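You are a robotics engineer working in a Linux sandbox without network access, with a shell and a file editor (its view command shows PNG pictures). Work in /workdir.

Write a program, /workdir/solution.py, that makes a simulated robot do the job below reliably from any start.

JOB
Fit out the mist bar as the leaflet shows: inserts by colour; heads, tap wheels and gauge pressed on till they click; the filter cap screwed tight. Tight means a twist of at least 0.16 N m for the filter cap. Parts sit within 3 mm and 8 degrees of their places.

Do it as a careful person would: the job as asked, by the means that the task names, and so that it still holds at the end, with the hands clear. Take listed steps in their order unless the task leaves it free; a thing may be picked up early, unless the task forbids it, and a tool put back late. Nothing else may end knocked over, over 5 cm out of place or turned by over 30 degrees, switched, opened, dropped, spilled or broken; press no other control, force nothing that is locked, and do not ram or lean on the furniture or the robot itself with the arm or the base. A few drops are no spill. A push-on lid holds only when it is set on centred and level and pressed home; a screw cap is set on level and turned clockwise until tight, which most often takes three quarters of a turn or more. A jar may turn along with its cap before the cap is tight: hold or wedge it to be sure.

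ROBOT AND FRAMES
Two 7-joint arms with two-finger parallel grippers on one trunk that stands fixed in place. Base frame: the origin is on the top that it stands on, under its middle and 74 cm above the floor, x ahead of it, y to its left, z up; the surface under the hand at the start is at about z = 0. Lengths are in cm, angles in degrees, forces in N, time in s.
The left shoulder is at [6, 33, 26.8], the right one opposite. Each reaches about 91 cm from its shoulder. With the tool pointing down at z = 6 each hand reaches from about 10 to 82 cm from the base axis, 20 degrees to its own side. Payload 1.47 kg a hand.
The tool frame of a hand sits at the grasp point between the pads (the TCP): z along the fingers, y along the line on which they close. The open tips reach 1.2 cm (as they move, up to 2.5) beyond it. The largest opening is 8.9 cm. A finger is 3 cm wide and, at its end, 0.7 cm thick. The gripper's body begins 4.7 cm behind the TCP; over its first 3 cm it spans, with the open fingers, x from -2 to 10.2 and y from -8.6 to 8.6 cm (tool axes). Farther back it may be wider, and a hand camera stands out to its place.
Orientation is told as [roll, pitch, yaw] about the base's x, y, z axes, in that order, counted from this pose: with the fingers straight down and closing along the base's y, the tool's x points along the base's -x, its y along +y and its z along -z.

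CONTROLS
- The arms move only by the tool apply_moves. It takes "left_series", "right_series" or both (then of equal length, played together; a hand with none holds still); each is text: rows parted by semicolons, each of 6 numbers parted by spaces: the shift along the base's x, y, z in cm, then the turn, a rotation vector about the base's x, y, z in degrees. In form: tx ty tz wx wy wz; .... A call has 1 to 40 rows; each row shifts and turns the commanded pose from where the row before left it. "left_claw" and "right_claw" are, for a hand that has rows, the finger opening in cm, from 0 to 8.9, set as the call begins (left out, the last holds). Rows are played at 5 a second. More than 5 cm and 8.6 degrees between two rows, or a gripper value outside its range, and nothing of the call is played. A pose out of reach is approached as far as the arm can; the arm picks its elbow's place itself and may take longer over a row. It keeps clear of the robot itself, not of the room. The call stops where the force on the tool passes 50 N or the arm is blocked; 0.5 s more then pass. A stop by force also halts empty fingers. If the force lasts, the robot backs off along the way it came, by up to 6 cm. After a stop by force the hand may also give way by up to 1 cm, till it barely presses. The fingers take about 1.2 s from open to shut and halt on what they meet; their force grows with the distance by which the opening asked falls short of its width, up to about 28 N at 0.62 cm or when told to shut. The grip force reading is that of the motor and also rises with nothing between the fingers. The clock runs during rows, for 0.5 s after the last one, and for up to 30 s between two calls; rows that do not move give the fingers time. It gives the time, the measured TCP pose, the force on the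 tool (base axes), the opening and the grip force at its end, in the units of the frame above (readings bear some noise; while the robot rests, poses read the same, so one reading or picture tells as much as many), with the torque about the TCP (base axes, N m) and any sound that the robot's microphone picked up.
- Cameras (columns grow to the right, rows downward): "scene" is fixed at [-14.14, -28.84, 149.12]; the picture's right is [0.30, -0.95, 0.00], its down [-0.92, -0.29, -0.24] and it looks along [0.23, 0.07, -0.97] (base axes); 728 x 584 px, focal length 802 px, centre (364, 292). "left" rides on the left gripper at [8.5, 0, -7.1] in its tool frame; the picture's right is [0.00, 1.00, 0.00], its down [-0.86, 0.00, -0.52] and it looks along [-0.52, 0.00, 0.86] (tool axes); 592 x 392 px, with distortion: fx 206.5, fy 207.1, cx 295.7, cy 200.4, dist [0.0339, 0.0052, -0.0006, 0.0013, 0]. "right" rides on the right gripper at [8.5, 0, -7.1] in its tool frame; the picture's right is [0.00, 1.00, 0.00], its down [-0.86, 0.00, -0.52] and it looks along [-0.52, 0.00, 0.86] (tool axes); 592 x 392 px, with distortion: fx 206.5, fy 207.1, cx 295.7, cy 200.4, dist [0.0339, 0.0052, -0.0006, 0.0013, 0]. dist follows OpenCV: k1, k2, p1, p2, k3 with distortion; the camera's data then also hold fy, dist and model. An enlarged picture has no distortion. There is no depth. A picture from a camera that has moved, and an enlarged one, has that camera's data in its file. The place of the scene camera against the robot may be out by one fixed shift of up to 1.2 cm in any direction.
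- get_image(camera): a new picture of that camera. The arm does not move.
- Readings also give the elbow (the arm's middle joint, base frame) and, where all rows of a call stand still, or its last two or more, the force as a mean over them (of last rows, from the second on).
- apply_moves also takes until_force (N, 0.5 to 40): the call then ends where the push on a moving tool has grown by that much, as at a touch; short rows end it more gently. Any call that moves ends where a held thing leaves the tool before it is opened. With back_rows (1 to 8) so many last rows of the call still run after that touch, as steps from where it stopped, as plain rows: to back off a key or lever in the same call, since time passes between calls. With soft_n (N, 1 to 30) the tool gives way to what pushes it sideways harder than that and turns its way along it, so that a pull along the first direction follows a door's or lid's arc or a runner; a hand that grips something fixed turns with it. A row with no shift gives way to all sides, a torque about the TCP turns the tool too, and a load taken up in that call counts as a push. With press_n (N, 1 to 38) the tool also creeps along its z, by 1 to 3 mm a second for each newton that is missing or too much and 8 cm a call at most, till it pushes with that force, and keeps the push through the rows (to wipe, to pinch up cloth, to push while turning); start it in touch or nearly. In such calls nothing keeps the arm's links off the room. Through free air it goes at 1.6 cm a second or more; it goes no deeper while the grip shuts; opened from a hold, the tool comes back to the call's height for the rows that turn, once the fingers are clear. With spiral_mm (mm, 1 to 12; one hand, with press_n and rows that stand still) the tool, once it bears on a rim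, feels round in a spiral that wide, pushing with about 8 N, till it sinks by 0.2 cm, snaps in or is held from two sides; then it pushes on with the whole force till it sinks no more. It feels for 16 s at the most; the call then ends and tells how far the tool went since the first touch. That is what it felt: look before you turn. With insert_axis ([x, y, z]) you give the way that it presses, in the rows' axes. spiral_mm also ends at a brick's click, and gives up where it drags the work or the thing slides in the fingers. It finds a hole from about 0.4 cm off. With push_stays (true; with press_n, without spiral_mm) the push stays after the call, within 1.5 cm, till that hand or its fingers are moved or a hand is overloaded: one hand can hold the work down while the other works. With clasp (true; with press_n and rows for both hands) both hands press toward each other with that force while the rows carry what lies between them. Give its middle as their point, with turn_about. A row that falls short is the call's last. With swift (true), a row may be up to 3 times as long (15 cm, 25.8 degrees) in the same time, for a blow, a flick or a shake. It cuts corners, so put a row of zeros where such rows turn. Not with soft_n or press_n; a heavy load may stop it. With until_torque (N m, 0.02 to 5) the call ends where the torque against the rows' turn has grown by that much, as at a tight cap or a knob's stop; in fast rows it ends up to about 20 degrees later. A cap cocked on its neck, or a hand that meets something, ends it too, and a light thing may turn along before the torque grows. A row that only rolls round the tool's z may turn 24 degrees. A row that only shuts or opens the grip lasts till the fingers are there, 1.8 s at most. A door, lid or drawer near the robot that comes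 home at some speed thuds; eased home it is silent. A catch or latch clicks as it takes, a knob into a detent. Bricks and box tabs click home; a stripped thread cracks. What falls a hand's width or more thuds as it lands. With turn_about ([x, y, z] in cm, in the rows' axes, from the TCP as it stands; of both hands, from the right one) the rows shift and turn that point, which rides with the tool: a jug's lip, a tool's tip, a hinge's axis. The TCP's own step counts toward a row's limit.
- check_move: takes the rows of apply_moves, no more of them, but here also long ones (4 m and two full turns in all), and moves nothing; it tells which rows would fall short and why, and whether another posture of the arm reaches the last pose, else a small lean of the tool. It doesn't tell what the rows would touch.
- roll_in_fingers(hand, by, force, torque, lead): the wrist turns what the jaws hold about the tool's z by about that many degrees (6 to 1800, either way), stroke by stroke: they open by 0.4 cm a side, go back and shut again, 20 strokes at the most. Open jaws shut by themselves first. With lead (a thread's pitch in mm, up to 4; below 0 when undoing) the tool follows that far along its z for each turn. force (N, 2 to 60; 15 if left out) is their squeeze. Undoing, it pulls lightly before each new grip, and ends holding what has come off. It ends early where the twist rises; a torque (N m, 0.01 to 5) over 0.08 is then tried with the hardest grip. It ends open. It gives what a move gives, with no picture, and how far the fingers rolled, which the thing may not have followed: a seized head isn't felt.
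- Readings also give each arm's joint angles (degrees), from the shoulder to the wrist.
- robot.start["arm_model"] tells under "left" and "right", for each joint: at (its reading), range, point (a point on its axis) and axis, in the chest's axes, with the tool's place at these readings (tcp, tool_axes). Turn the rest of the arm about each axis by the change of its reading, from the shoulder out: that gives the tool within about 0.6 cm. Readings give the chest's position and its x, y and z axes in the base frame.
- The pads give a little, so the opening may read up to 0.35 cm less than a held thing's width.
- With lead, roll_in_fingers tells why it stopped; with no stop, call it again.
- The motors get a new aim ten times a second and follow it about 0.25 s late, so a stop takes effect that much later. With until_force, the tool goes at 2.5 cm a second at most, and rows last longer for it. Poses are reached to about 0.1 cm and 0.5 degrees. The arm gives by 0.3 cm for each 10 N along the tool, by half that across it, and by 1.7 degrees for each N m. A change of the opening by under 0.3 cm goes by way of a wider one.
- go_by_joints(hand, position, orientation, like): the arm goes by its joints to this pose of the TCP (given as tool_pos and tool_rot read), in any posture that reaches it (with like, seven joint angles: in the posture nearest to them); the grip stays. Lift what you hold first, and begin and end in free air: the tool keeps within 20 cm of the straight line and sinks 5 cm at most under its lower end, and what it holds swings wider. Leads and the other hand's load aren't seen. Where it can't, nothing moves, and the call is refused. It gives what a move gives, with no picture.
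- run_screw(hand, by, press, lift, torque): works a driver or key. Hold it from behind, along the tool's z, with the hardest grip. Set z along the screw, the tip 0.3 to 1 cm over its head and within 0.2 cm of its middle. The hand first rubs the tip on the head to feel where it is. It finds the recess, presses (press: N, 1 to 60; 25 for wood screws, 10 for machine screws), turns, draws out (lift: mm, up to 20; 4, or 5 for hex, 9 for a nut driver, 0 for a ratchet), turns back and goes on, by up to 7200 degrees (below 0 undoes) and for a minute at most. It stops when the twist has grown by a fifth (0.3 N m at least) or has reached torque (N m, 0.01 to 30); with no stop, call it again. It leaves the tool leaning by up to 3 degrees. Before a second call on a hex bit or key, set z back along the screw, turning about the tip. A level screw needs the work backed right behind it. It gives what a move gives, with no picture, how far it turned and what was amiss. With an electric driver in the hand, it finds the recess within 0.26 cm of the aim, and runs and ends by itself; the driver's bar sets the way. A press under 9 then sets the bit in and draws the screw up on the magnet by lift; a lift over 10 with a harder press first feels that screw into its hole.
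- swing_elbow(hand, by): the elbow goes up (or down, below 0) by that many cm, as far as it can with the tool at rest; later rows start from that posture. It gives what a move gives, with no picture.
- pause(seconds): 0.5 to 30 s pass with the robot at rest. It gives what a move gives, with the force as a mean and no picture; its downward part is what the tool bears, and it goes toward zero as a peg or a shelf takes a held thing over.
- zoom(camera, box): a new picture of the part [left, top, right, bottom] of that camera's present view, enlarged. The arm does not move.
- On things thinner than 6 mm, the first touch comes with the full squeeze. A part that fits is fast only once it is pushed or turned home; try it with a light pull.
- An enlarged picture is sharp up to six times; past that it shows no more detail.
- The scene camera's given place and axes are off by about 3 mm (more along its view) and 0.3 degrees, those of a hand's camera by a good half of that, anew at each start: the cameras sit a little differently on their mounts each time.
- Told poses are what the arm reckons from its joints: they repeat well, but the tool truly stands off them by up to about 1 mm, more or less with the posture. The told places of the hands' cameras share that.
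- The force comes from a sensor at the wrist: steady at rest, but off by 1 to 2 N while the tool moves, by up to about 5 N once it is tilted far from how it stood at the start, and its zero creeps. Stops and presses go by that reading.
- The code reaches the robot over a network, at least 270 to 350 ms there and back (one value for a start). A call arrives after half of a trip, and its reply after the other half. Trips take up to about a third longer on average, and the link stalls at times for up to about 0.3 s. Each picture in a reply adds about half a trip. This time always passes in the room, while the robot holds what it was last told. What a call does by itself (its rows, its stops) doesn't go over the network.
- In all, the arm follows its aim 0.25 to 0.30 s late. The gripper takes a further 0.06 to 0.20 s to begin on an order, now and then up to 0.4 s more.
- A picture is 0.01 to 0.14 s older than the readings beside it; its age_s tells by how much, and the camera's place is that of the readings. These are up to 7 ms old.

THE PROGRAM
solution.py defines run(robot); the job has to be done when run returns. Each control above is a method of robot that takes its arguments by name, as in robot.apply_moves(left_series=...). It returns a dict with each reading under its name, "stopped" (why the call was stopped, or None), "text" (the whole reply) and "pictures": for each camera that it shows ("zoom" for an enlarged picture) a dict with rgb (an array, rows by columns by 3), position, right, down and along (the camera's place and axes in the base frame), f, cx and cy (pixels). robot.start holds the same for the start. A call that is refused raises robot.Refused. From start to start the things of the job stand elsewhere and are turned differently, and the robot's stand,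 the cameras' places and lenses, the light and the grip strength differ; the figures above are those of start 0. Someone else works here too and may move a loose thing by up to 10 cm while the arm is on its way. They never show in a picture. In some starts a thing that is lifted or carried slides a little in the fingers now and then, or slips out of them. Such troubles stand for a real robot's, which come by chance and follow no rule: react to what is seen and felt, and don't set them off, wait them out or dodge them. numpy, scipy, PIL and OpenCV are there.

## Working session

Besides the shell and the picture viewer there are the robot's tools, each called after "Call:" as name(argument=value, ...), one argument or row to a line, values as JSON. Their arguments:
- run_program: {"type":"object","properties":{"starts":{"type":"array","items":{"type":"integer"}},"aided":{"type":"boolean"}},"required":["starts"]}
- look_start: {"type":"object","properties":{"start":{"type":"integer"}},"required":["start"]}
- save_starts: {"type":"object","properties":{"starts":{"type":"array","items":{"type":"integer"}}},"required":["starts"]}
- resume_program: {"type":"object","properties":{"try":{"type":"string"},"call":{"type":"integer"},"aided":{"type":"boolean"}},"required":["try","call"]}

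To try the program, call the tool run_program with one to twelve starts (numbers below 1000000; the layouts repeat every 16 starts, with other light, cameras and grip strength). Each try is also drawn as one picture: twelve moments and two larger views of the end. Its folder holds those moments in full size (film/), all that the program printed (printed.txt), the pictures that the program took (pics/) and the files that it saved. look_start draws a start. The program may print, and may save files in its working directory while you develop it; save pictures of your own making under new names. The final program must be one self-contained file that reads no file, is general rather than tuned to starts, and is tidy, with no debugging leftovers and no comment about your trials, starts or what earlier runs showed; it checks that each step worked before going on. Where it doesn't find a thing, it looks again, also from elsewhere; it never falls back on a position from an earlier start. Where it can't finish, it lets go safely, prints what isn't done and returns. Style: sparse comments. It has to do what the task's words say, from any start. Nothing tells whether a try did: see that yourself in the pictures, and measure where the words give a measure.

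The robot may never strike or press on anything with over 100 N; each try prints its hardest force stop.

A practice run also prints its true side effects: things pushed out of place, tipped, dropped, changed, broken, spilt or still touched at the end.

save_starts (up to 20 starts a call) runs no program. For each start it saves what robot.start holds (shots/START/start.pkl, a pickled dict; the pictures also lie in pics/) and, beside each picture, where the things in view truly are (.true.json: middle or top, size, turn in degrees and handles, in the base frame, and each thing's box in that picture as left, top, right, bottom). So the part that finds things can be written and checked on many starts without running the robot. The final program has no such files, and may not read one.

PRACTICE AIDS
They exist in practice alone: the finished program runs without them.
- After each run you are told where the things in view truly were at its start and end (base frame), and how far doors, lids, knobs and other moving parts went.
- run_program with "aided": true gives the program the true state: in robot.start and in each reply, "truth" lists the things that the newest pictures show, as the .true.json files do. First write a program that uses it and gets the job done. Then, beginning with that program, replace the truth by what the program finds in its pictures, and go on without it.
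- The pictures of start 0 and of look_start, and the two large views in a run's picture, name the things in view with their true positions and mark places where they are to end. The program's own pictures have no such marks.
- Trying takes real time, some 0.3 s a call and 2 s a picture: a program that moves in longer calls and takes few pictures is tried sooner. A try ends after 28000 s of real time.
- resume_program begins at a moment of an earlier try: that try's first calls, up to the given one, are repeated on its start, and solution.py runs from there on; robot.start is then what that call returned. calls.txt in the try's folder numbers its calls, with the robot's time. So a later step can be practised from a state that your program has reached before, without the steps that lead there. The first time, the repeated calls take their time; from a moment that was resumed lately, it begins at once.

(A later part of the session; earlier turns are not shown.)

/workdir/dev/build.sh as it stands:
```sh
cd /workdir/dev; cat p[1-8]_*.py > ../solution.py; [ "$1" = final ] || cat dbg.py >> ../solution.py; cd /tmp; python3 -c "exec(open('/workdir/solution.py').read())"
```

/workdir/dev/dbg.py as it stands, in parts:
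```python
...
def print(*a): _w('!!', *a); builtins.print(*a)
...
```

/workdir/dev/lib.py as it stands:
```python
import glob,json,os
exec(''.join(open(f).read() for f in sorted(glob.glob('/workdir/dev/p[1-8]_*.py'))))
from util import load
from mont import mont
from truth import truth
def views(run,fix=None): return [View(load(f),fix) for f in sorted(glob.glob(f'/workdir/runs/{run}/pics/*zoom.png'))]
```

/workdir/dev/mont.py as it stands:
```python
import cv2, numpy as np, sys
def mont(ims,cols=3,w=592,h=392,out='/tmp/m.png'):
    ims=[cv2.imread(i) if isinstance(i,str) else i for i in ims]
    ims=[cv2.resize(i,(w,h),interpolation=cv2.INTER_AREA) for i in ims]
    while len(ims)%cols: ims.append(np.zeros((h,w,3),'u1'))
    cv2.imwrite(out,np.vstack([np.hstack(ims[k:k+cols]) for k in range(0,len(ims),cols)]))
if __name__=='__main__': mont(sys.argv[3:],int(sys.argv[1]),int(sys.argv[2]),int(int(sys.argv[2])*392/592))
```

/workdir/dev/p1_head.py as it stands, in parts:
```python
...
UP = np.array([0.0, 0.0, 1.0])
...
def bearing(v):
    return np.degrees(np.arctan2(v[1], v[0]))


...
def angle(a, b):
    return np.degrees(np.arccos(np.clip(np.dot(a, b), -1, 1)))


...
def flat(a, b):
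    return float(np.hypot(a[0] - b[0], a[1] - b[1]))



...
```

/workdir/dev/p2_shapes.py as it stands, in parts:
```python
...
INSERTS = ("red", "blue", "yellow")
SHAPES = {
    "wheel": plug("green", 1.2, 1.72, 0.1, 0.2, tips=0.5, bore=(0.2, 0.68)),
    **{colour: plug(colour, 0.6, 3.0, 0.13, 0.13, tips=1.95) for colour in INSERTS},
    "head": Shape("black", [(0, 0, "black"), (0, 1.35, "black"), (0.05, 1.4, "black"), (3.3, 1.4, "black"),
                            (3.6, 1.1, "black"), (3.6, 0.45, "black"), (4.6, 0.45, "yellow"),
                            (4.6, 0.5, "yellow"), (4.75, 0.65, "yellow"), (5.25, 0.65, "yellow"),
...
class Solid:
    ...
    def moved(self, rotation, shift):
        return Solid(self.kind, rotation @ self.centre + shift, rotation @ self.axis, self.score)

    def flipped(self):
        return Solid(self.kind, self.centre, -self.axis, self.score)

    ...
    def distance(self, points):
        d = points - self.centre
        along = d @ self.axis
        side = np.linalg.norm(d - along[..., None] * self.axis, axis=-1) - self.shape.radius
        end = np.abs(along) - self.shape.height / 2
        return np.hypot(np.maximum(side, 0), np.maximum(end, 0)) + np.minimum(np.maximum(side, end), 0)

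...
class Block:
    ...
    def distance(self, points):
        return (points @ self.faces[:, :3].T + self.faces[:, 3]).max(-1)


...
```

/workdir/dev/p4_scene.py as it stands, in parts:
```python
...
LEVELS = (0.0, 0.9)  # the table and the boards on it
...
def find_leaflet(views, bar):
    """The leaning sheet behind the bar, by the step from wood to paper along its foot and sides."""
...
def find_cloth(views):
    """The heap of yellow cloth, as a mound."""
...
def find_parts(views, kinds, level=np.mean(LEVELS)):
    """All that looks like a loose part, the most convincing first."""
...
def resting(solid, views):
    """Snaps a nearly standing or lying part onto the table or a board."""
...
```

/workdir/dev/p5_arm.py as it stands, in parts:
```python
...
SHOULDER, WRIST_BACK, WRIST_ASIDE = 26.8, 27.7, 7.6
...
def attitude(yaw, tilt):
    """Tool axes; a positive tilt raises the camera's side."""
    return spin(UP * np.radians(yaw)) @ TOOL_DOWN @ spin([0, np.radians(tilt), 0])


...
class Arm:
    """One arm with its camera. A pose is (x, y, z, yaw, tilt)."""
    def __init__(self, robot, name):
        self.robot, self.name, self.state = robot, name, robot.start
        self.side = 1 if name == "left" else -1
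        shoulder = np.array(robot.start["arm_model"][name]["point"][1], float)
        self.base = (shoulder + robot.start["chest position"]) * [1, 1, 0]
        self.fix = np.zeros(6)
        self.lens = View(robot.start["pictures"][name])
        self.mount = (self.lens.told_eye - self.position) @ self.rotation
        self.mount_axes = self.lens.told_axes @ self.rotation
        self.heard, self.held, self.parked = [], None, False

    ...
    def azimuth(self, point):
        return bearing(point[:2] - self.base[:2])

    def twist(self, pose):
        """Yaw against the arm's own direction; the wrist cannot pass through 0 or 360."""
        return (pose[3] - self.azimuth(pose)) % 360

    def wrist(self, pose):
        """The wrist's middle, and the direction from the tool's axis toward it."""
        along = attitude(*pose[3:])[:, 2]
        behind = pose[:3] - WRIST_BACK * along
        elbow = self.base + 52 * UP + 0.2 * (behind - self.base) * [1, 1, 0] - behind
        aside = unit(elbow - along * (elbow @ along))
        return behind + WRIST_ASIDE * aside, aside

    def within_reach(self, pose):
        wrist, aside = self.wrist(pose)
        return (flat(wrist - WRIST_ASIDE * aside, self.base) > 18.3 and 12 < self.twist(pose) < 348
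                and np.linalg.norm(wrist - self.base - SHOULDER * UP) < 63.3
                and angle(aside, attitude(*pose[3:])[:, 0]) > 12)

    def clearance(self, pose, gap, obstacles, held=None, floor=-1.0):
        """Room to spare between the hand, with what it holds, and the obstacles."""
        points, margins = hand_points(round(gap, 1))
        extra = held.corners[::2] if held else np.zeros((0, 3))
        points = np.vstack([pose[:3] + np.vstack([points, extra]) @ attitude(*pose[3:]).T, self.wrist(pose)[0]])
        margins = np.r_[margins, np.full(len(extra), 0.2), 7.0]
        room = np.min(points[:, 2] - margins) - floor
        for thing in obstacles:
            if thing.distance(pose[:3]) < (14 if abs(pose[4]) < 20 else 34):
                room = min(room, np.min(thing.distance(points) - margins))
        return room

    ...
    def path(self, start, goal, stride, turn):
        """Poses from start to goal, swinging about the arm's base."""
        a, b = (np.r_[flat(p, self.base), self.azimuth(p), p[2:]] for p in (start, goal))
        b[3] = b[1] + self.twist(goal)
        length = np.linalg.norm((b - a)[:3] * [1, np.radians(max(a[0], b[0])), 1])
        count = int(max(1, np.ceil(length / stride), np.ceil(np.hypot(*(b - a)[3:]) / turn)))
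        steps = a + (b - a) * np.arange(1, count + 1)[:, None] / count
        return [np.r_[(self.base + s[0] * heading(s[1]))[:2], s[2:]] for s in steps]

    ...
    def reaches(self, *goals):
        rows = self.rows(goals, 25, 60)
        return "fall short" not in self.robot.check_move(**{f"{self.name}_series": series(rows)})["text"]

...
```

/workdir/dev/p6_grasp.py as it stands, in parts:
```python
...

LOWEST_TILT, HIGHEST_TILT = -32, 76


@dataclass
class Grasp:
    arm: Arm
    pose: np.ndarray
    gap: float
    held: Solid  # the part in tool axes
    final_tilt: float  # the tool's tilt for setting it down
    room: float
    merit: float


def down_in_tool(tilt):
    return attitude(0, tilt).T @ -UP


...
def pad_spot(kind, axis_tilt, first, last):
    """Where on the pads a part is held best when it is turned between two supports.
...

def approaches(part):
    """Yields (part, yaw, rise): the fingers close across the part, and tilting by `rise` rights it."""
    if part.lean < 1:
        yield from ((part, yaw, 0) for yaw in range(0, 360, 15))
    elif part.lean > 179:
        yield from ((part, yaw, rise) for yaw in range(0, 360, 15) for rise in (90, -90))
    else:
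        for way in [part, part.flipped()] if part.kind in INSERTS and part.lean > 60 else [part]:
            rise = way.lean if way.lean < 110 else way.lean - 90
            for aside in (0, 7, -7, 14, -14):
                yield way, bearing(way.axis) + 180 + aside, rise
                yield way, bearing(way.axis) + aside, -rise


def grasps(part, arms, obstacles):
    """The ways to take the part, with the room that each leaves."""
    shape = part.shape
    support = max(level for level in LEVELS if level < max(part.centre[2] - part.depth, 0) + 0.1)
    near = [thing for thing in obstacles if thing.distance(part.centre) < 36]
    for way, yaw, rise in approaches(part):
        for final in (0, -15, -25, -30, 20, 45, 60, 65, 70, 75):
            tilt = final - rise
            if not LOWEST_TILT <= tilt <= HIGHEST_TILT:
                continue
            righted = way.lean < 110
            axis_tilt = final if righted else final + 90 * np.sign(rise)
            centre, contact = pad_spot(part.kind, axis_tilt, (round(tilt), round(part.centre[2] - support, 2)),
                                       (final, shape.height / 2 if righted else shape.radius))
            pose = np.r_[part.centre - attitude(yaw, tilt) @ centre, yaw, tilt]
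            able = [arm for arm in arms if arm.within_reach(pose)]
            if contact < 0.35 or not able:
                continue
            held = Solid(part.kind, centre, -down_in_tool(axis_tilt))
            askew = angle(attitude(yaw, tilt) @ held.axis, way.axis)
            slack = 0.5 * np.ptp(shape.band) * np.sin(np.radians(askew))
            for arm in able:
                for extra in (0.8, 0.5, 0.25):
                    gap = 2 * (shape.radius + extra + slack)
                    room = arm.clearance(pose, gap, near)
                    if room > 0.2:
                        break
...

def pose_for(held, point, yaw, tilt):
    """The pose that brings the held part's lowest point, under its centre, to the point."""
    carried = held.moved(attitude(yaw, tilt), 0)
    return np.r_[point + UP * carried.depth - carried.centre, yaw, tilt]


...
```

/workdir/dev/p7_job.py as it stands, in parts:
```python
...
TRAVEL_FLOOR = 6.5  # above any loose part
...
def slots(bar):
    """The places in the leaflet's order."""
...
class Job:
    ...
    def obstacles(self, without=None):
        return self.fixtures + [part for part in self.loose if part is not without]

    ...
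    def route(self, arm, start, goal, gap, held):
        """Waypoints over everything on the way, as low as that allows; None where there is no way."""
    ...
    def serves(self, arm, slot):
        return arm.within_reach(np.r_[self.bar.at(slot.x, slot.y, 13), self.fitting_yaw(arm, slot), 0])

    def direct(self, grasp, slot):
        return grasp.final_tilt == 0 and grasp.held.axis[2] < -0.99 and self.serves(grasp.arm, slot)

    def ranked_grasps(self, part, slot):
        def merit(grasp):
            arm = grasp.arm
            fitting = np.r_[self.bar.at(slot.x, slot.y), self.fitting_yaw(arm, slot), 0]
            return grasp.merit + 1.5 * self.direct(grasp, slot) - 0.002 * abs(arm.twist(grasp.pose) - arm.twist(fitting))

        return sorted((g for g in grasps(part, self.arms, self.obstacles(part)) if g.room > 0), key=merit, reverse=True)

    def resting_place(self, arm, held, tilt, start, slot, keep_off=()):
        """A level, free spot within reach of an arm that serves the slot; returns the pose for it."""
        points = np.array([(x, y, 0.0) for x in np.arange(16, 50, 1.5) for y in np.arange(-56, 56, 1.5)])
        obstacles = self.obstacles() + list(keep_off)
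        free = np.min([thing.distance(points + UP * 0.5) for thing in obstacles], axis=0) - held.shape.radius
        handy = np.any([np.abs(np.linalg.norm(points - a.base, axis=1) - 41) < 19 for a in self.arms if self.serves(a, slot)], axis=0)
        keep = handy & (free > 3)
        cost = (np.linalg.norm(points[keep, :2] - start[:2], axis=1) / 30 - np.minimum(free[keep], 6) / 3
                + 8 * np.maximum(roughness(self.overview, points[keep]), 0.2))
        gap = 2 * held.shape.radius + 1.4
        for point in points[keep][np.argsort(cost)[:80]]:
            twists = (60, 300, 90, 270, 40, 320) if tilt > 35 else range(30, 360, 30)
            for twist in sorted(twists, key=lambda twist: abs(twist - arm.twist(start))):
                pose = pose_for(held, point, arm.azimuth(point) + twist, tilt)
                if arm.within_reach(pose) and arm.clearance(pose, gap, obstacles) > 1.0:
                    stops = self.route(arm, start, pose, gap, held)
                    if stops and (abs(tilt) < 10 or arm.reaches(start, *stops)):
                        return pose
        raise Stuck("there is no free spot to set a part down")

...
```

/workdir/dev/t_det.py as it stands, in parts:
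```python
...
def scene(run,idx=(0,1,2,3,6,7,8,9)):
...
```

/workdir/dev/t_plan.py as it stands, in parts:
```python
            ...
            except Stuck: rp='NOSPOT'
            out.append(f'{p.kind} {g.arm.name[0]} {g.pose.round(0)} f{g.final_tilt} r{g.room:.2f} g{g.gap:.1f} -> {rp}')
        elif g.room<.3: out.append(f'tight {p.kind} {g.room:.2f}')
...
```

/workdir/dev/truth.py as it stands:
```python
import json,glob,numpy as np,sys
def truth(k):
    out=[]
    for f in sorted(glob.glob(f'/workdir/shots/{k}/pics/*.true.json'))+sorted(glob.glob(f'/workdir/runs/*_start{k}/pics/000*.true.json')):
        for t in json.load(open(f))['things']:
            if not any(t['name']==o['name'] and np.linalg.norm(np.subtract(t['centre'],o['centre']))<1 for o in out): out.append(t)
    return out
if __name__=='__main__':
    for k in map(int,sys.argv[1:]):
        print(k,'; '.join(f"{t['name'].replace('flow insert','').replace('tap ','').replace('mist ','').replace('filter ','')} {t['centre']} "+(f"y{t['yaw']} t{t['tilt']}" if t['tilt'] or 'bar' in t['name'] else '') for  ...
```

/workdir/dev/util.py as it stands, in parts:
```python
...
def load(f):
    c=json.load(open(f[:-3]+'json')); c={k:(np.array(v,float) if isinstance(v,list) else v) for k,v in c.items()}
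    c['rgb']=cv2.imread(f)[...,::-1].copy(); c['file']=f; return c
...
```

```bash
cd /workdir/dev; cat > t_job.py <<'E'
from t_det import *
import pickle,types
def mkjob(run):
    k=int(run.split('start')[1]); A,V,bar,F=scene(run)
    job=Job(types.SimpleNamespace(start=pickle.load(open(f'/workdir/shots/{k%16}/start.pkl','rb'))))
    Arm.reaches=lambda *a:True
    job.bar=bar; job.overview=V; job.furniture+=find_leaflet(V,bar)+find_cloth(V); job.loose=[resting(p,V) for p in find_parts(V,SHAPES)]
    return job
E
cat > t_g.py <<'E'
from t_job import *
for run,xy in (('010_start0',(20,-39)),('010_start3',(28,-39)),('010_start4',(53,-12))):
  job=mkjob(run)
  p=min(job.loose,key=lambda p:flat(p.centre,xy))
  print(run,p.kind,p.centre.round(1),p.axis.round(2),bearing(p.axis), job.bar.origin, job.bar.yaw)
  G=sorted(grasps(p,job.arms,job.obstacles(p)),key=lambda g:-g.merit)
  for g in G[:5]: print('  ',g.arm.name,g.pose.round(1),g.final_tilt,round(g.room,2),round(g.gap,1),g.held.centre.round(2),round(g.merit,2))
  for way,yaw,rise in list(approaches(p))[:2]:
    for arm in job.arms:
      for tilt in (-30,-15,0,30,60,75):
        pose=np.r_[p.centre+UP*2,yaw,tilt]; w,a=arm.wrist(pose)
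        print('   ',arm.name,round(yaw),rise,tilt,'r',round(flat(w-WRIST_ASIDE*a,arm.base),1),'tw',round(arm.twist(pose)),'d',round(np.linalg.norm(w-arm.base-SHOULDER*UP),1),'ang',round(angle(a,attitude(*pose[3:])[:,0])), arm.within_reach(pose))
E
python3 t_g.py | grep -v "left.*False"; python3 truth.py 0 3 4
```

```text
010_start0 head [ 19.8 -39.4   1.4] [-1.    0.03 -0.  ] 178.12013268483324 [ 39.83992051 -14.46068898   0.        ] -7.105468502891154
   left [ 19.6 -39.4   3.5 344.1 -15. ] 75 -3.41 4.1 [0.4 0.  2.1] -6.81
   left [ 19.5 -39.4   3.4 351.1 -25. ] 65 -4.06 3.7 [0.6 0.  1.9] -7.73
   left [ 19.5 -39.4   3.5 344.1 -20. ] 70 -3.97 4.1 [0.5 0.  2. ] -7.9
   left [ 19.5 -39.4   3.4 344.1 -25. ] 65 -4.44 4.1 [0.6 0.  1.9] -8.77
   left [ 19.4 -39.4   3.4 351.1 -30. ] 60 -5.2 3.7 [0.7 0.  1.9] -9.97
    right 358 90.00001564474968 -30 r 6.0 tw 23 d 8.1 ang 159 False
    right 358 90.00001564474968 -15 r 9.0 tw 23 d 8.4 ang 95 False
    right 358 90.00001564474968 0 r 15.2 tw 23 d 8.7 ang 23 False
    right 358 90.00001564474968 30 r 28.4 tw 23 d 22.3 ang 9 False
    right 358 90.00001564474968 60 r 38.4 tw 23 d 34.7 ang 6 False
    right 358 90.00001564474968 75 r 41.1 tw 23 d 40.1 ang 6 False
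    right 178 -90.00001564474968 -30 r 28.4 tw 203 d 22.3 ang 171 True
    right 178 -90.00001564474968 -15 r 21.9 tw 203 d 15.5 ang 168 True
    right 178 -90.00001564474968 0 r 15.2 tw 203 d 8.7 ang 157 False
    right 178 -90.00001564474968 30 r 6.0 tw 203 d 8.1 ang 21 False
    right 178 -90.00001564474968 60 r 11.7 tw 203 d 8.5 ang 8 False
    right 178 -90.00001564474968 75 r 14.1 tw 203 d 15.0 ang 6 False
010_start3 head [ 27.8 -39.3   1.4] [-0. -1. -0.] -90.13334818691324 [41.4423297  -0.32095342  0.        ] -0.03306995787167924
   right [ 27.8 -39.5   3.5  82.9 -15. ] 75 -2.05 3.7 [0.4 0.  2.1] -3.31
   right [ 27.8 -39.5   3.5  89.9 -15. ] 75 -2.2 3.3 [0.4 0.  2.1] -3.34
   right [ 27.9 -39.5   3.5 103.9 -15. ] 75 -2.04 4.1 [0.4 0.  2.1] -3.57
   right [ 27.9 -39.5   3.5  96.9 -15. ] 75 -2.19 3.7 [0.4 0.  2.1] -3.58
   right [ 27.8 -39.5   3.5  75.9 -15. ] 75 -2.06 4.1 [0.4 0.  2.1] -3.6
    left 90 90.00001810321761 30 r 62.4 tw 163 d 55.9 ang 148 True
    left 90 90.00001810321761 60 r 53.1 tw 163 d 53.0 ang 59 True
    left 90 90.00001810321761 75 r 50.6 tw 163 d 51.6 ang 30 True
    right 90 90.00001810321761 -30 r 29.7 tw 106 d 23.2 ang 146 True
    right 90 90.00001810321761 -15 r 25.7 tw 106 d 18.9 ang 133 True
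    right 90 90.00001810321761 0 r 22.7 tw 106 d 15.7 ang 106 True
    right 90 90.00001810321761 30 r 23.1 tw 106 d 17.1 ang 45 True
    right 90 90.00001810321761 60 r 28.1 tw 106 d 23.7 ang 25 True
    right 90 90.00001810321761 75 r 30.0 tw 106 d 28.3 ang 22 True
    left -90 -90.00001810321761 -30 r 62.4 tw 343 d 55.9 ang 32 True
    left -90 -90.00001810321761 -15 r 68.7 tw 343 d 61.4 ang 22 True
    right -90 -90.00001810321761 -30 r 23.1 tw 286 d 17.1 ang 135 True
    right -90 -90.00001810321761 -15 r 21.9 tw 286 d 15.3 ang 110 True
    right -90 -90.00001810321761 0 r 22.7 tw 286 d 15.7 ang 74 True
    right -90 -90.00001810321761 30 r 29.7 tw 286 d 23.2 ang 34 True
    right -90 -90.00001810321761 60 r 37.3 tw 286 d 33.0 ang 23 True
    right -90 -90.00001810321761 75 r 39.6 tw 286 d 37.8 ang 20 True
010_start4 head [ 52.7 -12.    1.4] [ 1.   -0.02 -0.  ] -1.164575487385534 [42.9675469  14.56867219  0.        ] 4.099087706091293
   right [ 52.9 -12.    3.5 178.8 -15. ] 75 -0.32 3.3 [0.4 0.  2.1] 0.15
   left [ 52.9 -12.    3.5 178.8 -15. ] 75 -0.32 3.3 [0.4 0.  2.1] 0.01
   right [ 52.9 -12.    3.5 178.8 -20. ] 70 -0.65 3.3 [0.5 0.  2. ] -0.46
   right [ 52.9 -12.    3.5 171.8 -15. ] 75 -0.76 3.7 [0.4 0.  2.1] -1.02
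   right [ 53.  -12.    3.4 178.8 -25. ] 65 -1.06 3.3 [0.6 0.  1.9] -1.24
    left 179 90.00000304196729 -15 r 70.3 tw 223 d 63.0 ang 144 True
    left 179 90.00000304196729 0 r 64.8 tw 223 d 57.4 ang 137 True
    left 179 90.00000304196729 30 r 55.5 tw 223 d 48.6 ang 107 True
    left 179 90.00000304196729 60 r 50.0 tw 223 d 45.8 ang 60 True
    left 179 90.00000304196729 75 r 48.7 tw 223 d 46.0 ang 45 True
    right 179 90.00000304196729 -30 r 64.0 tw 155 d 57.5 ang 162 True
    right 179 90.00000304196729 -15 r 57.8 tw 155 d 50.7 ang 159 True
    right 179 90.00000304196729 0 r 51.2 tw 155 d 43.8 ang 155 True
    right 179 90.00000304196729 30 r 39.2 tw 155 d 33.0 ang 120 True
    right 179 90.00000304196729 60 r 31.3 tw 155 d 30.8 ang 40 True
    right 179 90.00000304196729 75 r 29.4 tw 155 d 29.9 ang 26 True
    left -1 -90.00000304196729 -30 r 55.5 tw 43 d 48.6 ang 73 True
    left -1 -90.00000304196729 -15 r 59.8 tw 43 d 52.4 ang 54 True
    left -1 -90.00000304196729 0 r 64.8 tw 43 d 57.4 ang 43 True
    right -1 -90.00000304196729 -30 r 39.2 tw 335 d 33.0 ang 60 True
    right -1 -90.00000304196729 -15 r 44.8 tw 335 d 37.5 ang 36 True
    right -1 -90.00000304196729 0 r 51.2 tw 335 d 43.8 ang 25 True
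    right -1 -90.00000304196729 30 r 64.0 tw 335 d 57.5 ang 18 True
    right -1 -90.00000304196729 60 r 73.6 tw 335 d 69.6 ang 17 False
    right -1 -90.00000304196729 75 r 76.2 tw 335 d 74.4 ang 18 False
0 blue  [35.6, -37.2, 2.4] ; blue  [15.2, -49.8, 1.5] ; screen [12.5, 25.8, 2.1] ; bar [38.8, -9.2, 2.8] y-97.0 t0; head [56.4, -50.1, 1.4] y-140.0 t90; head [46.5, -33.0, 3.6] ; head [30.2, -45.6, 3.6] ; head [19.4, -15.6, 2.7] ; head [19.6, -39.6, 1.4] y88.0 t90; red  [14.0, -45.0, 1.5] ; red  [35.9, -46.0, 2.4] ; wheel [31.2, 34.8, 0.9] ; wheel [36.4, 22.0, 1.8] ; wheel [24.7, -9.2, 0.9] ; wheel [45.1, 20.1, 1.8] ; wheel [11.8, 2.9, 0.9] 
3 blue  [32.9, -15.1, 1.5] ; blue  [17.7, -33.0, 1.5] ; screen [48.9, 23.3, 2.1] ; bar [40.0, 5.0, 2.8] y-90.0 t0; head [27.9, -39.2, 1.4] y1.0 t90; head [21.1, 10.7, 2.7] ; head [24.3, 4.5, 2.7] ; head [27.9, -18.5, 3.6] ; head [29.6, -2.8, 2.7] ; red  [26.7, -29.6, 2.4] ; red  [37.0, -30.6, 2.4] ; wheel [30.4, 13.9, 0.9] ; wheel [49.2, 42.5, 1.8] ; wheel [32.9, 40.8, 1.8] ; wheel [56.7, 26.2, 0.9] ; yellow  [13.0, -18.7, 1.5] 
4 blue  [28.4, -6.4, 2.4] ; blue  [24.7, -25.7, 1.5] ; screen [28.9, 31.8, 2.1] ; bar [41.2, 19.7, 2.8] y-86.0 t0; head [20.3, 10.2, 2.7] ; head [41.7, -7.2, 3.6] ; head [48.9, -20.6, 3.6] ; head [52.8, -11.9, 1.4] y89.0 t90; head [32.1, -19.7, 3.6] ; red  [11.9, -2.4, 1.5] ; red  [35.6, -14.1, 2.4] ; wheel [24.5, 63.7, 1.2] y0.0 t90; wheel [54.6, 42.6, 0.9] ; wheel [49.8, 57.1, 1.8] ; wheel [8.0, 59.5, 0.9] ; yellow  [24.2, -2.7, 2.4] 
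```

```bash
cd /workdir/dev; cat > t_g.py <<'E'
from t_job import *
for run,xy in (('010_start0',(20,-39)),('010_start3',(28,-39)),('010_start4',(53,-12))):
  job=mkjob(run)
  p=min(job.loose,key=lambda p:flat(p.centre,xy))
  job.loose=[q for q in job.loose if q is p or q.kind in ('gauge','screen','cap')]
  print(run,p.kind,p.centre.round(1),p.axis.round(2),[(q.kind,q.centre.round(0)) for q in job.loose],[f.centre.round(0) for f in job.furniture])
  G=sorted(grasps(p,job.arms,job.obstacles(p)),key=lambda g:-g.merit)
  for g in G[:3]:
     print('  ',g.arm.name,g.pose.round(1),g.final_tilt,round(g.room,2),[(o.centre.round(0),round(r,2)) for o in job.obstacles(p) for r in [g.arm.clearance(g.pose,g.gap,[o])] if r<.5])
E
python3 t_g.py; python3 mont.py 3 600 ../shots/0/pics/000_scene.png ../shots/3/pics/000_scene.png ../shots/4/pics/000_scene.png
```

```text
010_start0 head [ 19.8 -39.4   1.4] [-1.    0.03 -0.  ] [('head', array([ 20., -39.,   1.])), ('cap', array([53., 21.,  2.])), ('gauge', array([18., 14.,  1.])), ('screen', array([12., 26.,  2.])), ('screen', array([10., 26.,  2.]))] [array([ 6., 33.,  0.]), array([ 6., 33., 12.]), array([  6., -33.,   0.]), array([  6., -33.,  12.]), array([-2., -0., 20.]), array([ 60., -14.,   6.]), array([ 39., -63.,   4.])]
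   left [ 19.6 -39.4   3.5 344.1 -15. ] 75 -3.41 [(array([  6., -33.,  12.]), np.float64(-3.41))]
   left [ 19.5 -39.4   3.4 351.1 -25. ] 65 -4.06 [(array([  6., -33.,  12.]), np.float64(-4.06))]
   left [ 19.5 -39.4   3.5 344.1 -20. ] 70 -3.97 [(array([  6., -33.,  12.]), np.float64(-3.97))]
010_start3 head [ 27.8 -39.3   1.4] [-0. -1. -0.] [('gauge', array([38., 53.,  1.])), ('cap', array([27., 44.,  2.])), ('head', array([ 28., -39.,   1.])), ('screen', array([49., 23.,  2.]))] [array([ 6., 33.,  0.]), array([ 6., 33., 12.]), array([  6., -33.,   0.]), array([  6., -33.,  12.]), array([-2., -0., 20.]), array([60., -1.,  6.]), array([ 39., -49.,   4.])]
   right [ 27.8 -39.5   3.5  82.9 -15. ] 75 -2.05 [(array([ 39., -49.,   4.]), np.float64(-2.05))]
   right [ 27.8 -39.5   3.5  89.9 -15. ] 75 -2.2 [(array([ 39., -49.,   4.]), np.float64(-2.2))]
   right [ 27.9 -39.5   3.5 103.9 -15. ] 75 -2.04 [(array([ 39., -49.,   4.]), np.float64(-2.04))]
010_start4 head [ 52.7 -12.    1.4] [ 1.   -0.02 -0.  ] [('cap', array([16., 46.,  2.])), ('screen', array([29., 32.,  2.])), ('gauge', array([48., 47.,  2.])), ('head', array([ 53., -12.,   1.]))] [array([ 6., 33.,  0.]), array([ 6., 33., 12.]), array([  6., -33.,   0.]), array([  6., -33.,  12.]), array([-2., -0., 20.]), array([60., 15.,  6.]), array([ 38., -33.,   4.])]
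   right [ 52.9 -12.    3.5 178.8 -15. ] 75 -0.32 [(array([60., 15.,  6.]), np.float64(-0.32))]
   left [ 52.9 -12.    3.5 178.8 -15. ] 75 -0.32 [(array([60., 15.,  6.]), np.float64(-0.32))]
   right [ 52.9 -12.    3.5 178.8 -20. ] 70 -0.65 [(array([60., 15.,  6.]), np.float64(-0.65))]
```

View /tmp/m.png

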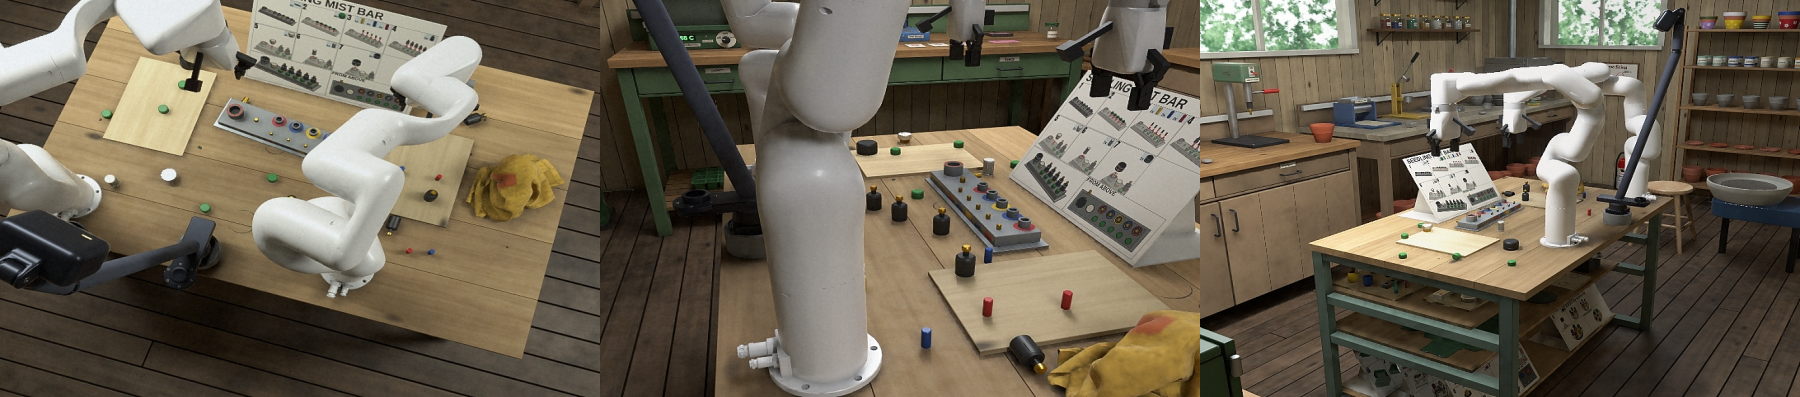

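```bash
cd /workdir/dev; python3 - <<'E'
s=open('p6_grasp.py').read()
a=s.index('def approaches'); b=s.index('def pose_for')
s=s[:a]+'''def approaches(part):
    """Yields (part, yaw, lean): the fingers close across the part, and tilting by `lean` would right it."""
    if part.lean < 1:
        yield from ((part, yaw, 0) for yaw in range(0, 360, 15))
    elif part.lean > 179:
        yield from ((part, yaw, lean) for yaw in range(0, 360, 15) for lean in (180, -180))
    else:
        for way in [part, part.flipped()] if part.kind in INSERTS and part.lean > 60 else [part]:
            for aside in (0, 7, -7, 14, -14):
                yield way, bearing(way.axis) + 180 + aside, way.lean
                yield way, bearing(way.axis) + aside, -way.lean


def grasps(part, arms, obstacles):
    """The ways to take the part that leave room, to set it down standing or else lying."""
    shape = part.shape
    support = max(level for level in LEVELS if level < max(part.centre[2] - part.depth, 0) + 0.1)
    near = [thing for thing in obstacles if thing.distance(part.centre) < 36]
    for (way, yaw, lean), final, lying in itertools.product(approaches(part), FINAL_TILTS, (False, True)):
        axis_tilt = final + 90 * np.sign(lean) * lying
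        tilt = axis_tilt - lean
        if not LOWEST_TILT <= tilt <= HIGHEST_TILT or lying and abs(lean) < 60:
            continue
        centre, contact = pad_spot(part.kind, axis_tilt, (round(tilt), round(part.centre[2] - support, 2)),
                                   (final, shape.radius if lying else shape.height / 2))
        pose = np.r_[part.centre - attitude(yaw, tilt) @ centre, yaw, tilt]
        held = Solid(part.kind, centre, -down_in_tool(axis_tilt))
        askew = angle(attitude(yaw, tilt) @ held.axis, way.axis)
        slack = 0.5 * np.ptp(shape.band) * np.sin(np.radians(askew))
        for arm in [arm for arm in arms if contact > 0.35 and arm.within_reach(pose)]:
            for extra in (0.8, 0.5, 0.25):
                gap = 2 * (shape.radius + extra + slack)
                room = arm.clearance(pose, gap, near)
                if not -0.6 < room < 0.2:
                    break
            merit = (2 * min(room, 0.5) + extra + 1.5 * min(contact, 1.2) - 0.04 * askew - 2.2 * lying
                     - 0.01 * max(abs(tilt), abs(final)) - 0.01 * flat(pose, arm.base))
            if room > 0:
                yield Grasp(arm, pose, gap, held, final, room, merit)


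'''+s[b:]
s=s.replace("LOWEST_TILT, HIGHEST_TILT = -32, 76\n","LOWEST_TILT, HIGHEST_TILT = -32, 76\nFINAL_TILTS = (0, -15, -25, -30, 20, 45, 60, 65, 70, 75)\n")
open('p6_grasp.py','w').write(s)
s=open('p5_arm.py').read()
s=s.replace("held=None, floor=-1.0","held=None, floor=-9.0")
open('p5_arm.py','w').write(s)
E
cat > t_g.py <<'E'
from t_job import *
for run,xy in (('010_start1',(24,-1)),('010_start4',(25,64)),('010_start6',(40,38))):
  job=mkjob(run)
  p=min(job.loose,key=lambda p:flat(p.centre,xy))
  slot=[s for s in slots(job.bar) if s.kind==p.kind][0]
  g=job.ranked_grasps(p,slot)[0]; job.loose.remove(p)
  print(run,p.kind,p.centre.round(1),p.axis.round(2),g.arm.name,g.pose.round(1),g.final_tilt,g.held.centre)
  arm=g.arm
  for point in (np.array([28,12.,0]),np.array([30,-14.,0])):
    for twist in (60,90,180,270,300):
      pose=pose_for(g.held,point,arm.azimuth(point)+twist,g.final_tilt)
      print('  ',point,twist,arm.within_reach(pose),round(arm.clearance(pose,4,job.obstacles()),1),job.route(arm,g.pose,pose,4,g.held) is not None)
  t0=time.time()
  try: print(job.resting_place(arm,g.held,g.final_tilt,g.pose,slot))
  except Stuck: print('NO')
  print(time.time()-t0)
E
python3 t_g.py
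```

```text
010_start1 yellow [23.6  0.9  0.6] [-0.29  0.96 -0.  ] left [ 23.9   0.    3.1 107.  -15. ] 75 [-0.2  0.   2.6]
   [28. 12.  0.] 60 True -6.2 True
   [28. 12.  0.] 90 True -2.7 True
   [28. 12.  0.] 180 False -8.8 False
   [28. 12.  0.] 270 True -1.8 False
   [28. 12.  0.] 300 True -1.9 True
   [ 30. -14.   0.] 60 False -2.1 True
   [ 30. -14.   0.] 90 True -5.9 True
   [ 30. -14.   0.] 180 False -1.9 True
   [ 30. -14.   0.] 270 True -3.9 True
   [ 30. -14.   0.] 300 False -6.3 False
[ 13.5879544  -17.48154061   2.36611468 191.29009398  75.        ]
0.7652924060821533
010_start4 wheel [24.6 63.7  1.2] [0.05 1.   0.  ] left [ 24.6  65.1   3.  266.9 -15. ] 75 [-0.9  0.   2.1]
   [28. 12.  0.] 60 True -5.6 True
   [28. 12.  0.] 90 True -2.8 True
   [28. 12.  0.] 180 False -8.1 False
   [28. 12.  0.] 270 True -1.9 False
   [28. 12.  0.] 300 True -1.2 True
   [ 30. -14.   0.] 60 False -2.1 False
   [ 30. -14.   0.] 90 True -5.3 True
   [ 30. -14.   0.] 180 False -1.6 False
   [ 30. -14.   0.] 270 True -3.9 True
   [ 30. -14.   0.] 300 False -6.1 False
[ 25.18579699  56.22340353   2.27285324 137.0492572   75.        ]
0.24780058860778809
010_start6 wheel [38.5 37.8  1.2] [ 1.   -0.02 -0.  ] left [ 39.9  37.8   3.  178.6 -15. ] 75 [-0.9  0.   2.1]
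   [28. 12.  0.] 60 True -0.9 True
   [28. 12.  0.] 90 True -0.5 True
   [28. 12.  0.] 180 False -8.1 False
   [28. 12.  0.] 270 True -2.3 True
   [28. 12.  0.] 300 True -2.3 True
   [ 30. -14.   0.] 60 False -6.4 False
   [ 30. -14.   0.] 90 True -5.9 True
   [ 30. -14.   0.] 180 False -1.5 False
   [ 30. -14.   0.] 270 True -3.9 True
   [ 30. -14.   0.] 300 False -6.0 False
[33.74625457 38.7774867   2.27285324 98.12437678 75.        ]
0.26205992698669434
```

```bash
cd /workdir/dev; python3 - <<'E'
s=open('p6_grasp.py').read()
s=s.replace("""    room: float
    merit: float
""","""    lying: bool  # whether it then lies
    room: float
    merit: float
""").replace("Grasp(arm, pose, gap, held, final, room, merit)","Grasp(arm, pose, gap, held, final, lying, room, merit)")
open('p6_grasp.py','w').write(s)
s=open('p7_job.py').read()
s=s.replace("return grasp.final_tilt == 0 and grasp.held.axis[2] < -0.99 and self.serves(grasp.arm, slot)","return grasp.final_tilt == 0 and not grasp.lying and self.serves(grasp.arm, slot)")
s=s.replace("sorted((g for g in grasps(part, self.arms, self.obstacles(part)) if g.room > 0), key=merit, reverse=True)","sorted(grasps(part, self.arms, self.obstacles(part)), key=merit, reverse=True)")
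s=s.replace("""                    stops = self.route(arm, start, pose, gap, held)
                    if stops and (abs(tilt) < 10 or arm.reaches(start, *stops)):
""","""                    stops = self.handy(held.moved(attitude(*pose[3:]), pose[:3]), slot) and self.route(arm, start, pose, gap, held)
                    if stops and (abs(tilt) < 10 or arm.reaches(start, *stops)):
""")
s=s.replace("""    def resting_place(self""","""    def handy(self, part, slot):
        \"\"\"Whether a part that rests so is easy to take further.\"\"\"
        return any(grasp.room > 0.6 and (self.direct(grasp, slot) if part.lean < 10 else not grasp.lying)
                   for grasp in grasps(part, self.arms, self.obstacles()))

    def resting_place(self""")
s=s.replace("twists = (60, 300, 90, 270, 40, 320) if tilt > 35 else range(30, 360, 30)\n            for twist in sorted(twists,","for twist in sorted(range(30, 360, 30),")
open('p7_job.py','w').write(s)
s=open('t_plan.py').read()
s=s.replace("f'{p.kind} {g.arm.name[0]} {g.pose.round(0)} f{g.final_tilt}","f'{p.kind} {g.arm.name[0]} {g.pose.round(0)} f{g.final_tilt}{\"L\"*g.lying}")
open('t_plan.py','w').write(s)
E
(python3 t_plan.py 010_start0 010_start1 010_start2 010_start3 > /tmp/a.txt 2>&1 &  python3 t_plan.py 010_start4 010_start5 010_start6 010_start7 > /tmp/b.txt 2>&1; wait); cat /tmp/a.txt /tmp/b.txt; sh build.sh
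```

```text
010_start0 13 red r [ 14 -45  4 165 -15.] f-15 r1.32 g2.8 -> [ 19 -51  4 185 -15.]; head r [ 21 -39  4 178 -15.] f-15L r4.27 g4.4 -> [ 30 -37  4 197 -15.]; head r [ 57 -50  3 130 -30.] f60 r6.36 g4.4 -> [ 45 -45  3 131 60.]; screen l [ 14 26  4 180 -25.] f-25 r0.53 g4.0 -> [ 19 18  4 159 -25.]
010_start1 77 yellow r [ 24 -1  3 -73 60.] f-30 r1.43 g2.8 -> NOSPOT; cap l [ 22 38  4 270 -15.] f-15 r0.79 g6.5 -> [ 26 54  4 285 -15.]
010_start2 15 wheel l [ 17 46  3 180 -15.] f-15 r2.84 g4.0 -> [ 17 53  3 181 -15.]
010_start3 91 head r [ 27 -37  3 -76  0.] f0L r0.32 g5.2 -> NOSPOT
010_start4 75 wheel l [ 25 65  3 267 -15.] f75 r9.16 g4.0 -> [ 25 55  2 167 75.]; head r [ 50 -12  3 -1  0.] f0L r1.71 g4.4 -> NOSPOT; cap l [ 16 46  4 315 -15.] f-15 r0.64 g6.5 -> [ 16 54  4 334 -15.]
010_start5 12 yellow r [ 17 -32  4 255 -25.] f-25 r0.53 g2.8 -> [ 20 -24  4 270 -25.]; NOROUTE blue [ 26 -56  4 330  0.]; tight head 0.22
010_start6 16 wheel l [ 40 38  3 179 -15.] f75 r9.16 g4.0 -> [ 33 38  2 128 75.]
010_start7 13 wheel l [ 13 41  3 180 -25.] f-25 r0.58 g4.0 -> [ 16 53  3 184 -25.]
```

```bash
cd /workdir/dev; cat > t_g.py <<'E'
from t_job import *
from collections import Counter
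for run,xy,rm in (('010_start1',(24,-1),('wheel','red','blue')),('010_start4',(53,-12),('wheel','red','blue','yellow','head'))):
  job=mkjob(run)
  p=min(job.loose,key=lambda p:flat(p.centre,xy))
  job.loose=[q for q in job.loose if q is p or q.kind not in rm]
  slot=[s for s in slots(job.bar) if s.kind==p.kind][0]
  g=job.ranked_grasps(p,slot)[0]; job.loose.remove(p)
  print(run,p.kind,p.centre.round(1),p.axis.round(2),g.arm.name,g.pose.round(1),g.final_tilt,g.held.centre)
  arm=g.arm; start=g.pose; goal=pose_for(g.held,np.array([28,-25,0.]),arm.azimuth(np.array([28,-25]))+270,g.final_tilt)
  for height in (11,16,26,34):
     ends=[np.r_[p[:2], max(p[2], height), p[3:]] for p in (start, goal)]
     steps=[ends[0]]+arm.path(*ends,3,12)
     print(height,[(round(float(arm.clearance(p,3,job.obstacles(),g.held,TRAVEL_FLOOR)),1),int(arm.within_reach(p))) for p in steps])
  print(job.handy(g.held.moved(attitude(*goal[3:]),goal[:3]),slot),g.held.moved(attitude(*goal[3:]),goal[:3]))
E
python3 t_g.py
```

```text
010_start1 yellow [23.6  0.9  0.6] [-0.29  0.96 -0.  ] right [ 24.1  -0.7   2.7 -73.   60. ] -30 [-1.   0.   2.5]
11 [(1.6, 1), (1.4, 1), (1.3, 1), (1.2, 1), (1.0, 1), (0.9, 1), (0.8, 1), (0.7, 1), (0.6, 1), (0.5, 1), (0.5, 0), (0.4, 0), (0.4, 0), (0.3, 1), (0.3, 1), (0.2, 1), (0.2, 1), (0.2, 1), (0.2, 1), (0.2, 1), (0.2, 1), (0.3, 1), (0.3, 1), (0.3, 1), (0.4, 1), (0.4, 1), (0.5, 1), (0.6, 1), (0.7, 1), (0.8, 1), (0.9, 1), (1.0, 1), (1.1, 1)]
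16 [(6.6, 1), (6.4, 1), (6.3, 1), (6.2, 1), (6.0, 1), (5.9, 1), (5.8, 1), (5.7, 1), (5.6, 1), (5.5, 1), (5.5, 0), (5.4, 0), (5.4, 0), (5.3, 1), (5.3, 1), (5.2, 1), (5.2, 1), (5.2, 1), (5.2, 1), (5.2, 1), (5.2, 1), (5.3, 1), (5.3, 1), (5.3, 1), (5.4, 1), (5.4, 1), (5.5, 1), (5.6, 1), (5.7, 1), (5.8, 1), (5.9, 1), (6.0, 1), (6.1, 1)]
26 [(11.6, 1), (12.6, 1), (16.3, 1), (16.2, 1), (16.0, 1), (15.9, 1), (15.8, 1), (15.7, 1), (15.6, 1), (15.5, 1), (15.5, 0), (15.4, 0), (15.4, 1), (15.3, 1), (15.0, 1), (15.2, 1), (15.2, 1), (15.2, 1), (15.2, 1), (15.2, 1), (15.2, 1), (15.3, 1), (15.3, 1), (15.3, 1), (15.4, 1), (15.4, 1), (15.5, 1), (15.6, 1), (15.7, 1), (14.7, 1), (13.9, 1), (12.7, 1), (11.7, 1)]
34 [(16.2, 1), (17.8, 1), (18.2, 1), (18.7, 1), (19.4, 1), (19.8, 1), (19.6, 1), (19.3, 1), (19.1, 1), (19.3, 1), (19.9, 0), (19.8, 0), (18.8, 1), (16.5, 1), (15.1, 1), (23.2, 1), (23.2, 1), (23.2, 1), (23.2, 1), (23.2, 1), (23.2, 1), (23.3, 1), (23.3, 1), (23.3, 1), (23.4, 1), (23.4, 1), (23.5, 1), (23.6, 1), (23.7, 1), (15.1, 1), (14.1, 1), (13.5, 1), (12.5, 1)]
False Solid(kind='yellow', centre=array([ 28. , -25. ,   1.5]), axis=array([ 4.46182699e-18, -4.56837316e-18,  1.00000000e+00]), score=0.0)
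010_start4 head [ 52.7 -12.    1.4] [ 1.   -0.02 -0.  ] right [ 50.3 -11.9   3.4  -1.2   0. ] 0 [-2.4  0.   2. ]
11 [(0.9, 1), (0.9, 1), (0.9, 0), (0.9, 0), (0.9, 1), (0.9, 1), (0.9, 1), (0.9, 1), (0.9, 1), (0.9, 1), (0.9, 1), (0.9, 1), (0.9, 1), (0.9, 1), (0.9, 1), (0.9, 1), (0.9, 1), (0.9, 1), (0.9, 1), (0.9, 1), (0.9, 1), (0.9, 1), (0.9, 1), (0.9, 1), (0.9, 1), (0.9, 1)]
16 [(4.8, 1), (4.5, 1), (5.2, 0), (5.9, 0), (5.9, 1), (5.9, 1), (5.9, 1), (5.9, 1), (5.9, 1), (5.9, 1), (5.9, 1), (5.9, 1), (5.9, 1), (5.9, 1), (5.9, 1), (5.9, 1), (5.9, 1), (5.9, 1), (5.9, 1), (5.9, 1), (5.9, 1), (5.9, 1), (5.9, 1), (5.7, 1), (5.6, 1), (5.5, 1)]
26 [(15.9, 1), (15.9, 1), (15.9, 0), (15.9, 0), (15.9, 1), (15.9, 1), (15.9, 1), (15.9, 1), (15.9, 1), (15.9, 1), (15.9, 1), (15.9, 1), (15.9, 1), (15.9, 1), (15.9, 1), (15.9, 1), (15.9, 1), (15.9, 1), (15.9, 1), (15.9, 1), (15.9, 1), (15.9, 1), (15.9, 1), (15.9, 1), (15.9, 1), (15.9, 1)]
34 [(23.9, 1), (23.9, 1), (23.9, 0), (23.9, 0), (23.9, 1), (23.9, 1), (23.9, 1), (23.9, 1), (23.9, 1), (23.9, 1), (23.9, 1), (23.9, 1), (23.9, 1), (23.9, 1), (23.9, 1), (23.9, 1), (23.9, 1), (23.9, 1), (23.9, 1), (23.9, 1), (23.9, 1), (23.9, 1), (23.9, 1), (23.9, 1), (23.9, 1), (23.9, 1)]
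False Solid(kind='head', centre=array([ 28. , -25. ,   1.4]), axis=array([ 3.42017661e-01, -9.39693524e-01,  2.22044605e-16]), score=0.0)
```

```bash
cd /workdir/dev; python3 - <<'E'
import pickle
st=pickle.load(open('/workdir/shots/0/start.pkl','rb'))
print(st['arm_model']['left']['range'], st['arm_model']['right']['range'])
s=open('p5_arm.py').read()
s=s.replace("""        wrist, aside = self.wrist(pose)
        return (flat(wrist - WRIST_ASIDE * aside, self.base) > 18.3 and 12 < self.twist(pose) < 348
                and np.linalg.norm(wrist - self.base - SHOULDER * UP) < 63.3
                and angle(aside, attitude(*pose[3:])[:, 0]) > 12)
""","""        wrist, aside = self.wrist(pose)
        twist, roll = self.twist(pose), bearing(aside @ attitude(*pose[3:])) % 360
        return (flat(wrist - WRIST_ASIDE * aside, self.base) > 18.3 and abs(twist - roll) < 130
                and np.linalg.norm(wrist - self.base - SHOULDER * UP) < 63.3
                and min(twist, roll) > 12 and max(twist, roll) < 348)
""")
s=s.replace("""        b[3] = b[1] + self.twist(goal)
""","""        b[3] = b[1] + self.twist(goal)
        if not -12 < a[3] - a[1] < 372:
            a[3] = a[1] + self.twist(start)
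""")
open('p5_arm.py','w').write(s)
E
cat > t_g.py <<'E'
from t_job import *
job=Job(types.SimpleNamespace(start=pickle.load(open(f'/workdir/shots/0/start.pkl','rb'))))
a=job.arms[1]
for tw in (30,90,150,210,270,330):
  print(tw,[round(bearing(a.wrist(p)[1]@attitude(*p[3:]))%360) for t in (-30,0,30,60,75) for p in [np.r_[40,-33,3,tw,t]]])
E
python3 t_g.py
(python3 t_plan.py 010_start1 010_start3 > /tmp/a.txt 2>&1 &  python3 t_plan.py 010_start4 010_start5 > /tmp/b.txt 2>&1; wait); cat /tmp/a.txt /tmp/b.txt; sh build.sh
```

```text
[[-175.0, 175.0], [-116.0, 118.0], [-175.0, 175.0], [-3.0, 181.0], [-175.0, 175.0], [-95.0, 178.0], [-175.0, 175.0]] [[-175.0, 175.0], [-116.0, 118.0], [-175.0, 175.0], [-3.0, 181.0], [-175.0, 175.0], [-95.0, 178.0], [-175.0, 175.0]]
30 [97, 30, 18, 15, 15]
90 [129, 90, 51, 34, 31]
150 [162, 150, 83, 26, 19]
210 [198, 210, 277, 334, 341]
270 [231, 270, 309, 326, 329]
330 [263, 330, 342, 345, 345]
010_start1 16 yellow r [ 24 -1  3 -73 60.] f-30 r1.43 g2.8 -> [ 24 -5  3 354 -30.]; cap l [ 22 38  4 270 -15.] f-15 r0.79 g6.5 -> [ 26 54  4 285 -15.]
010_start3 15 head r [ 27 -37  3 -76  0.] f0L r0.32 g5.2 -> [ 30 -29  3 306  0.]
010_start4 14 wheel l [ 25 65  3 267 -15.] f75 r9.16 g4.0 -> [ 25 55  2 167 75.]; head r [ 50 -12  3 -1  0.] f0L r1.71 g4.4 -> [ 44 -14  3 355  0.]; cap l [ 16 46  4 315 -15.] f-15 r0.64 g6.5 -> [ 16 54  4 334 -15.]
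010_start5 12 yellow r [ 17 -32  4 255 -25.] f-25 r0.53 g2.8 -> [ 20 -24  4 270 -25.]; tight head 0.22
```

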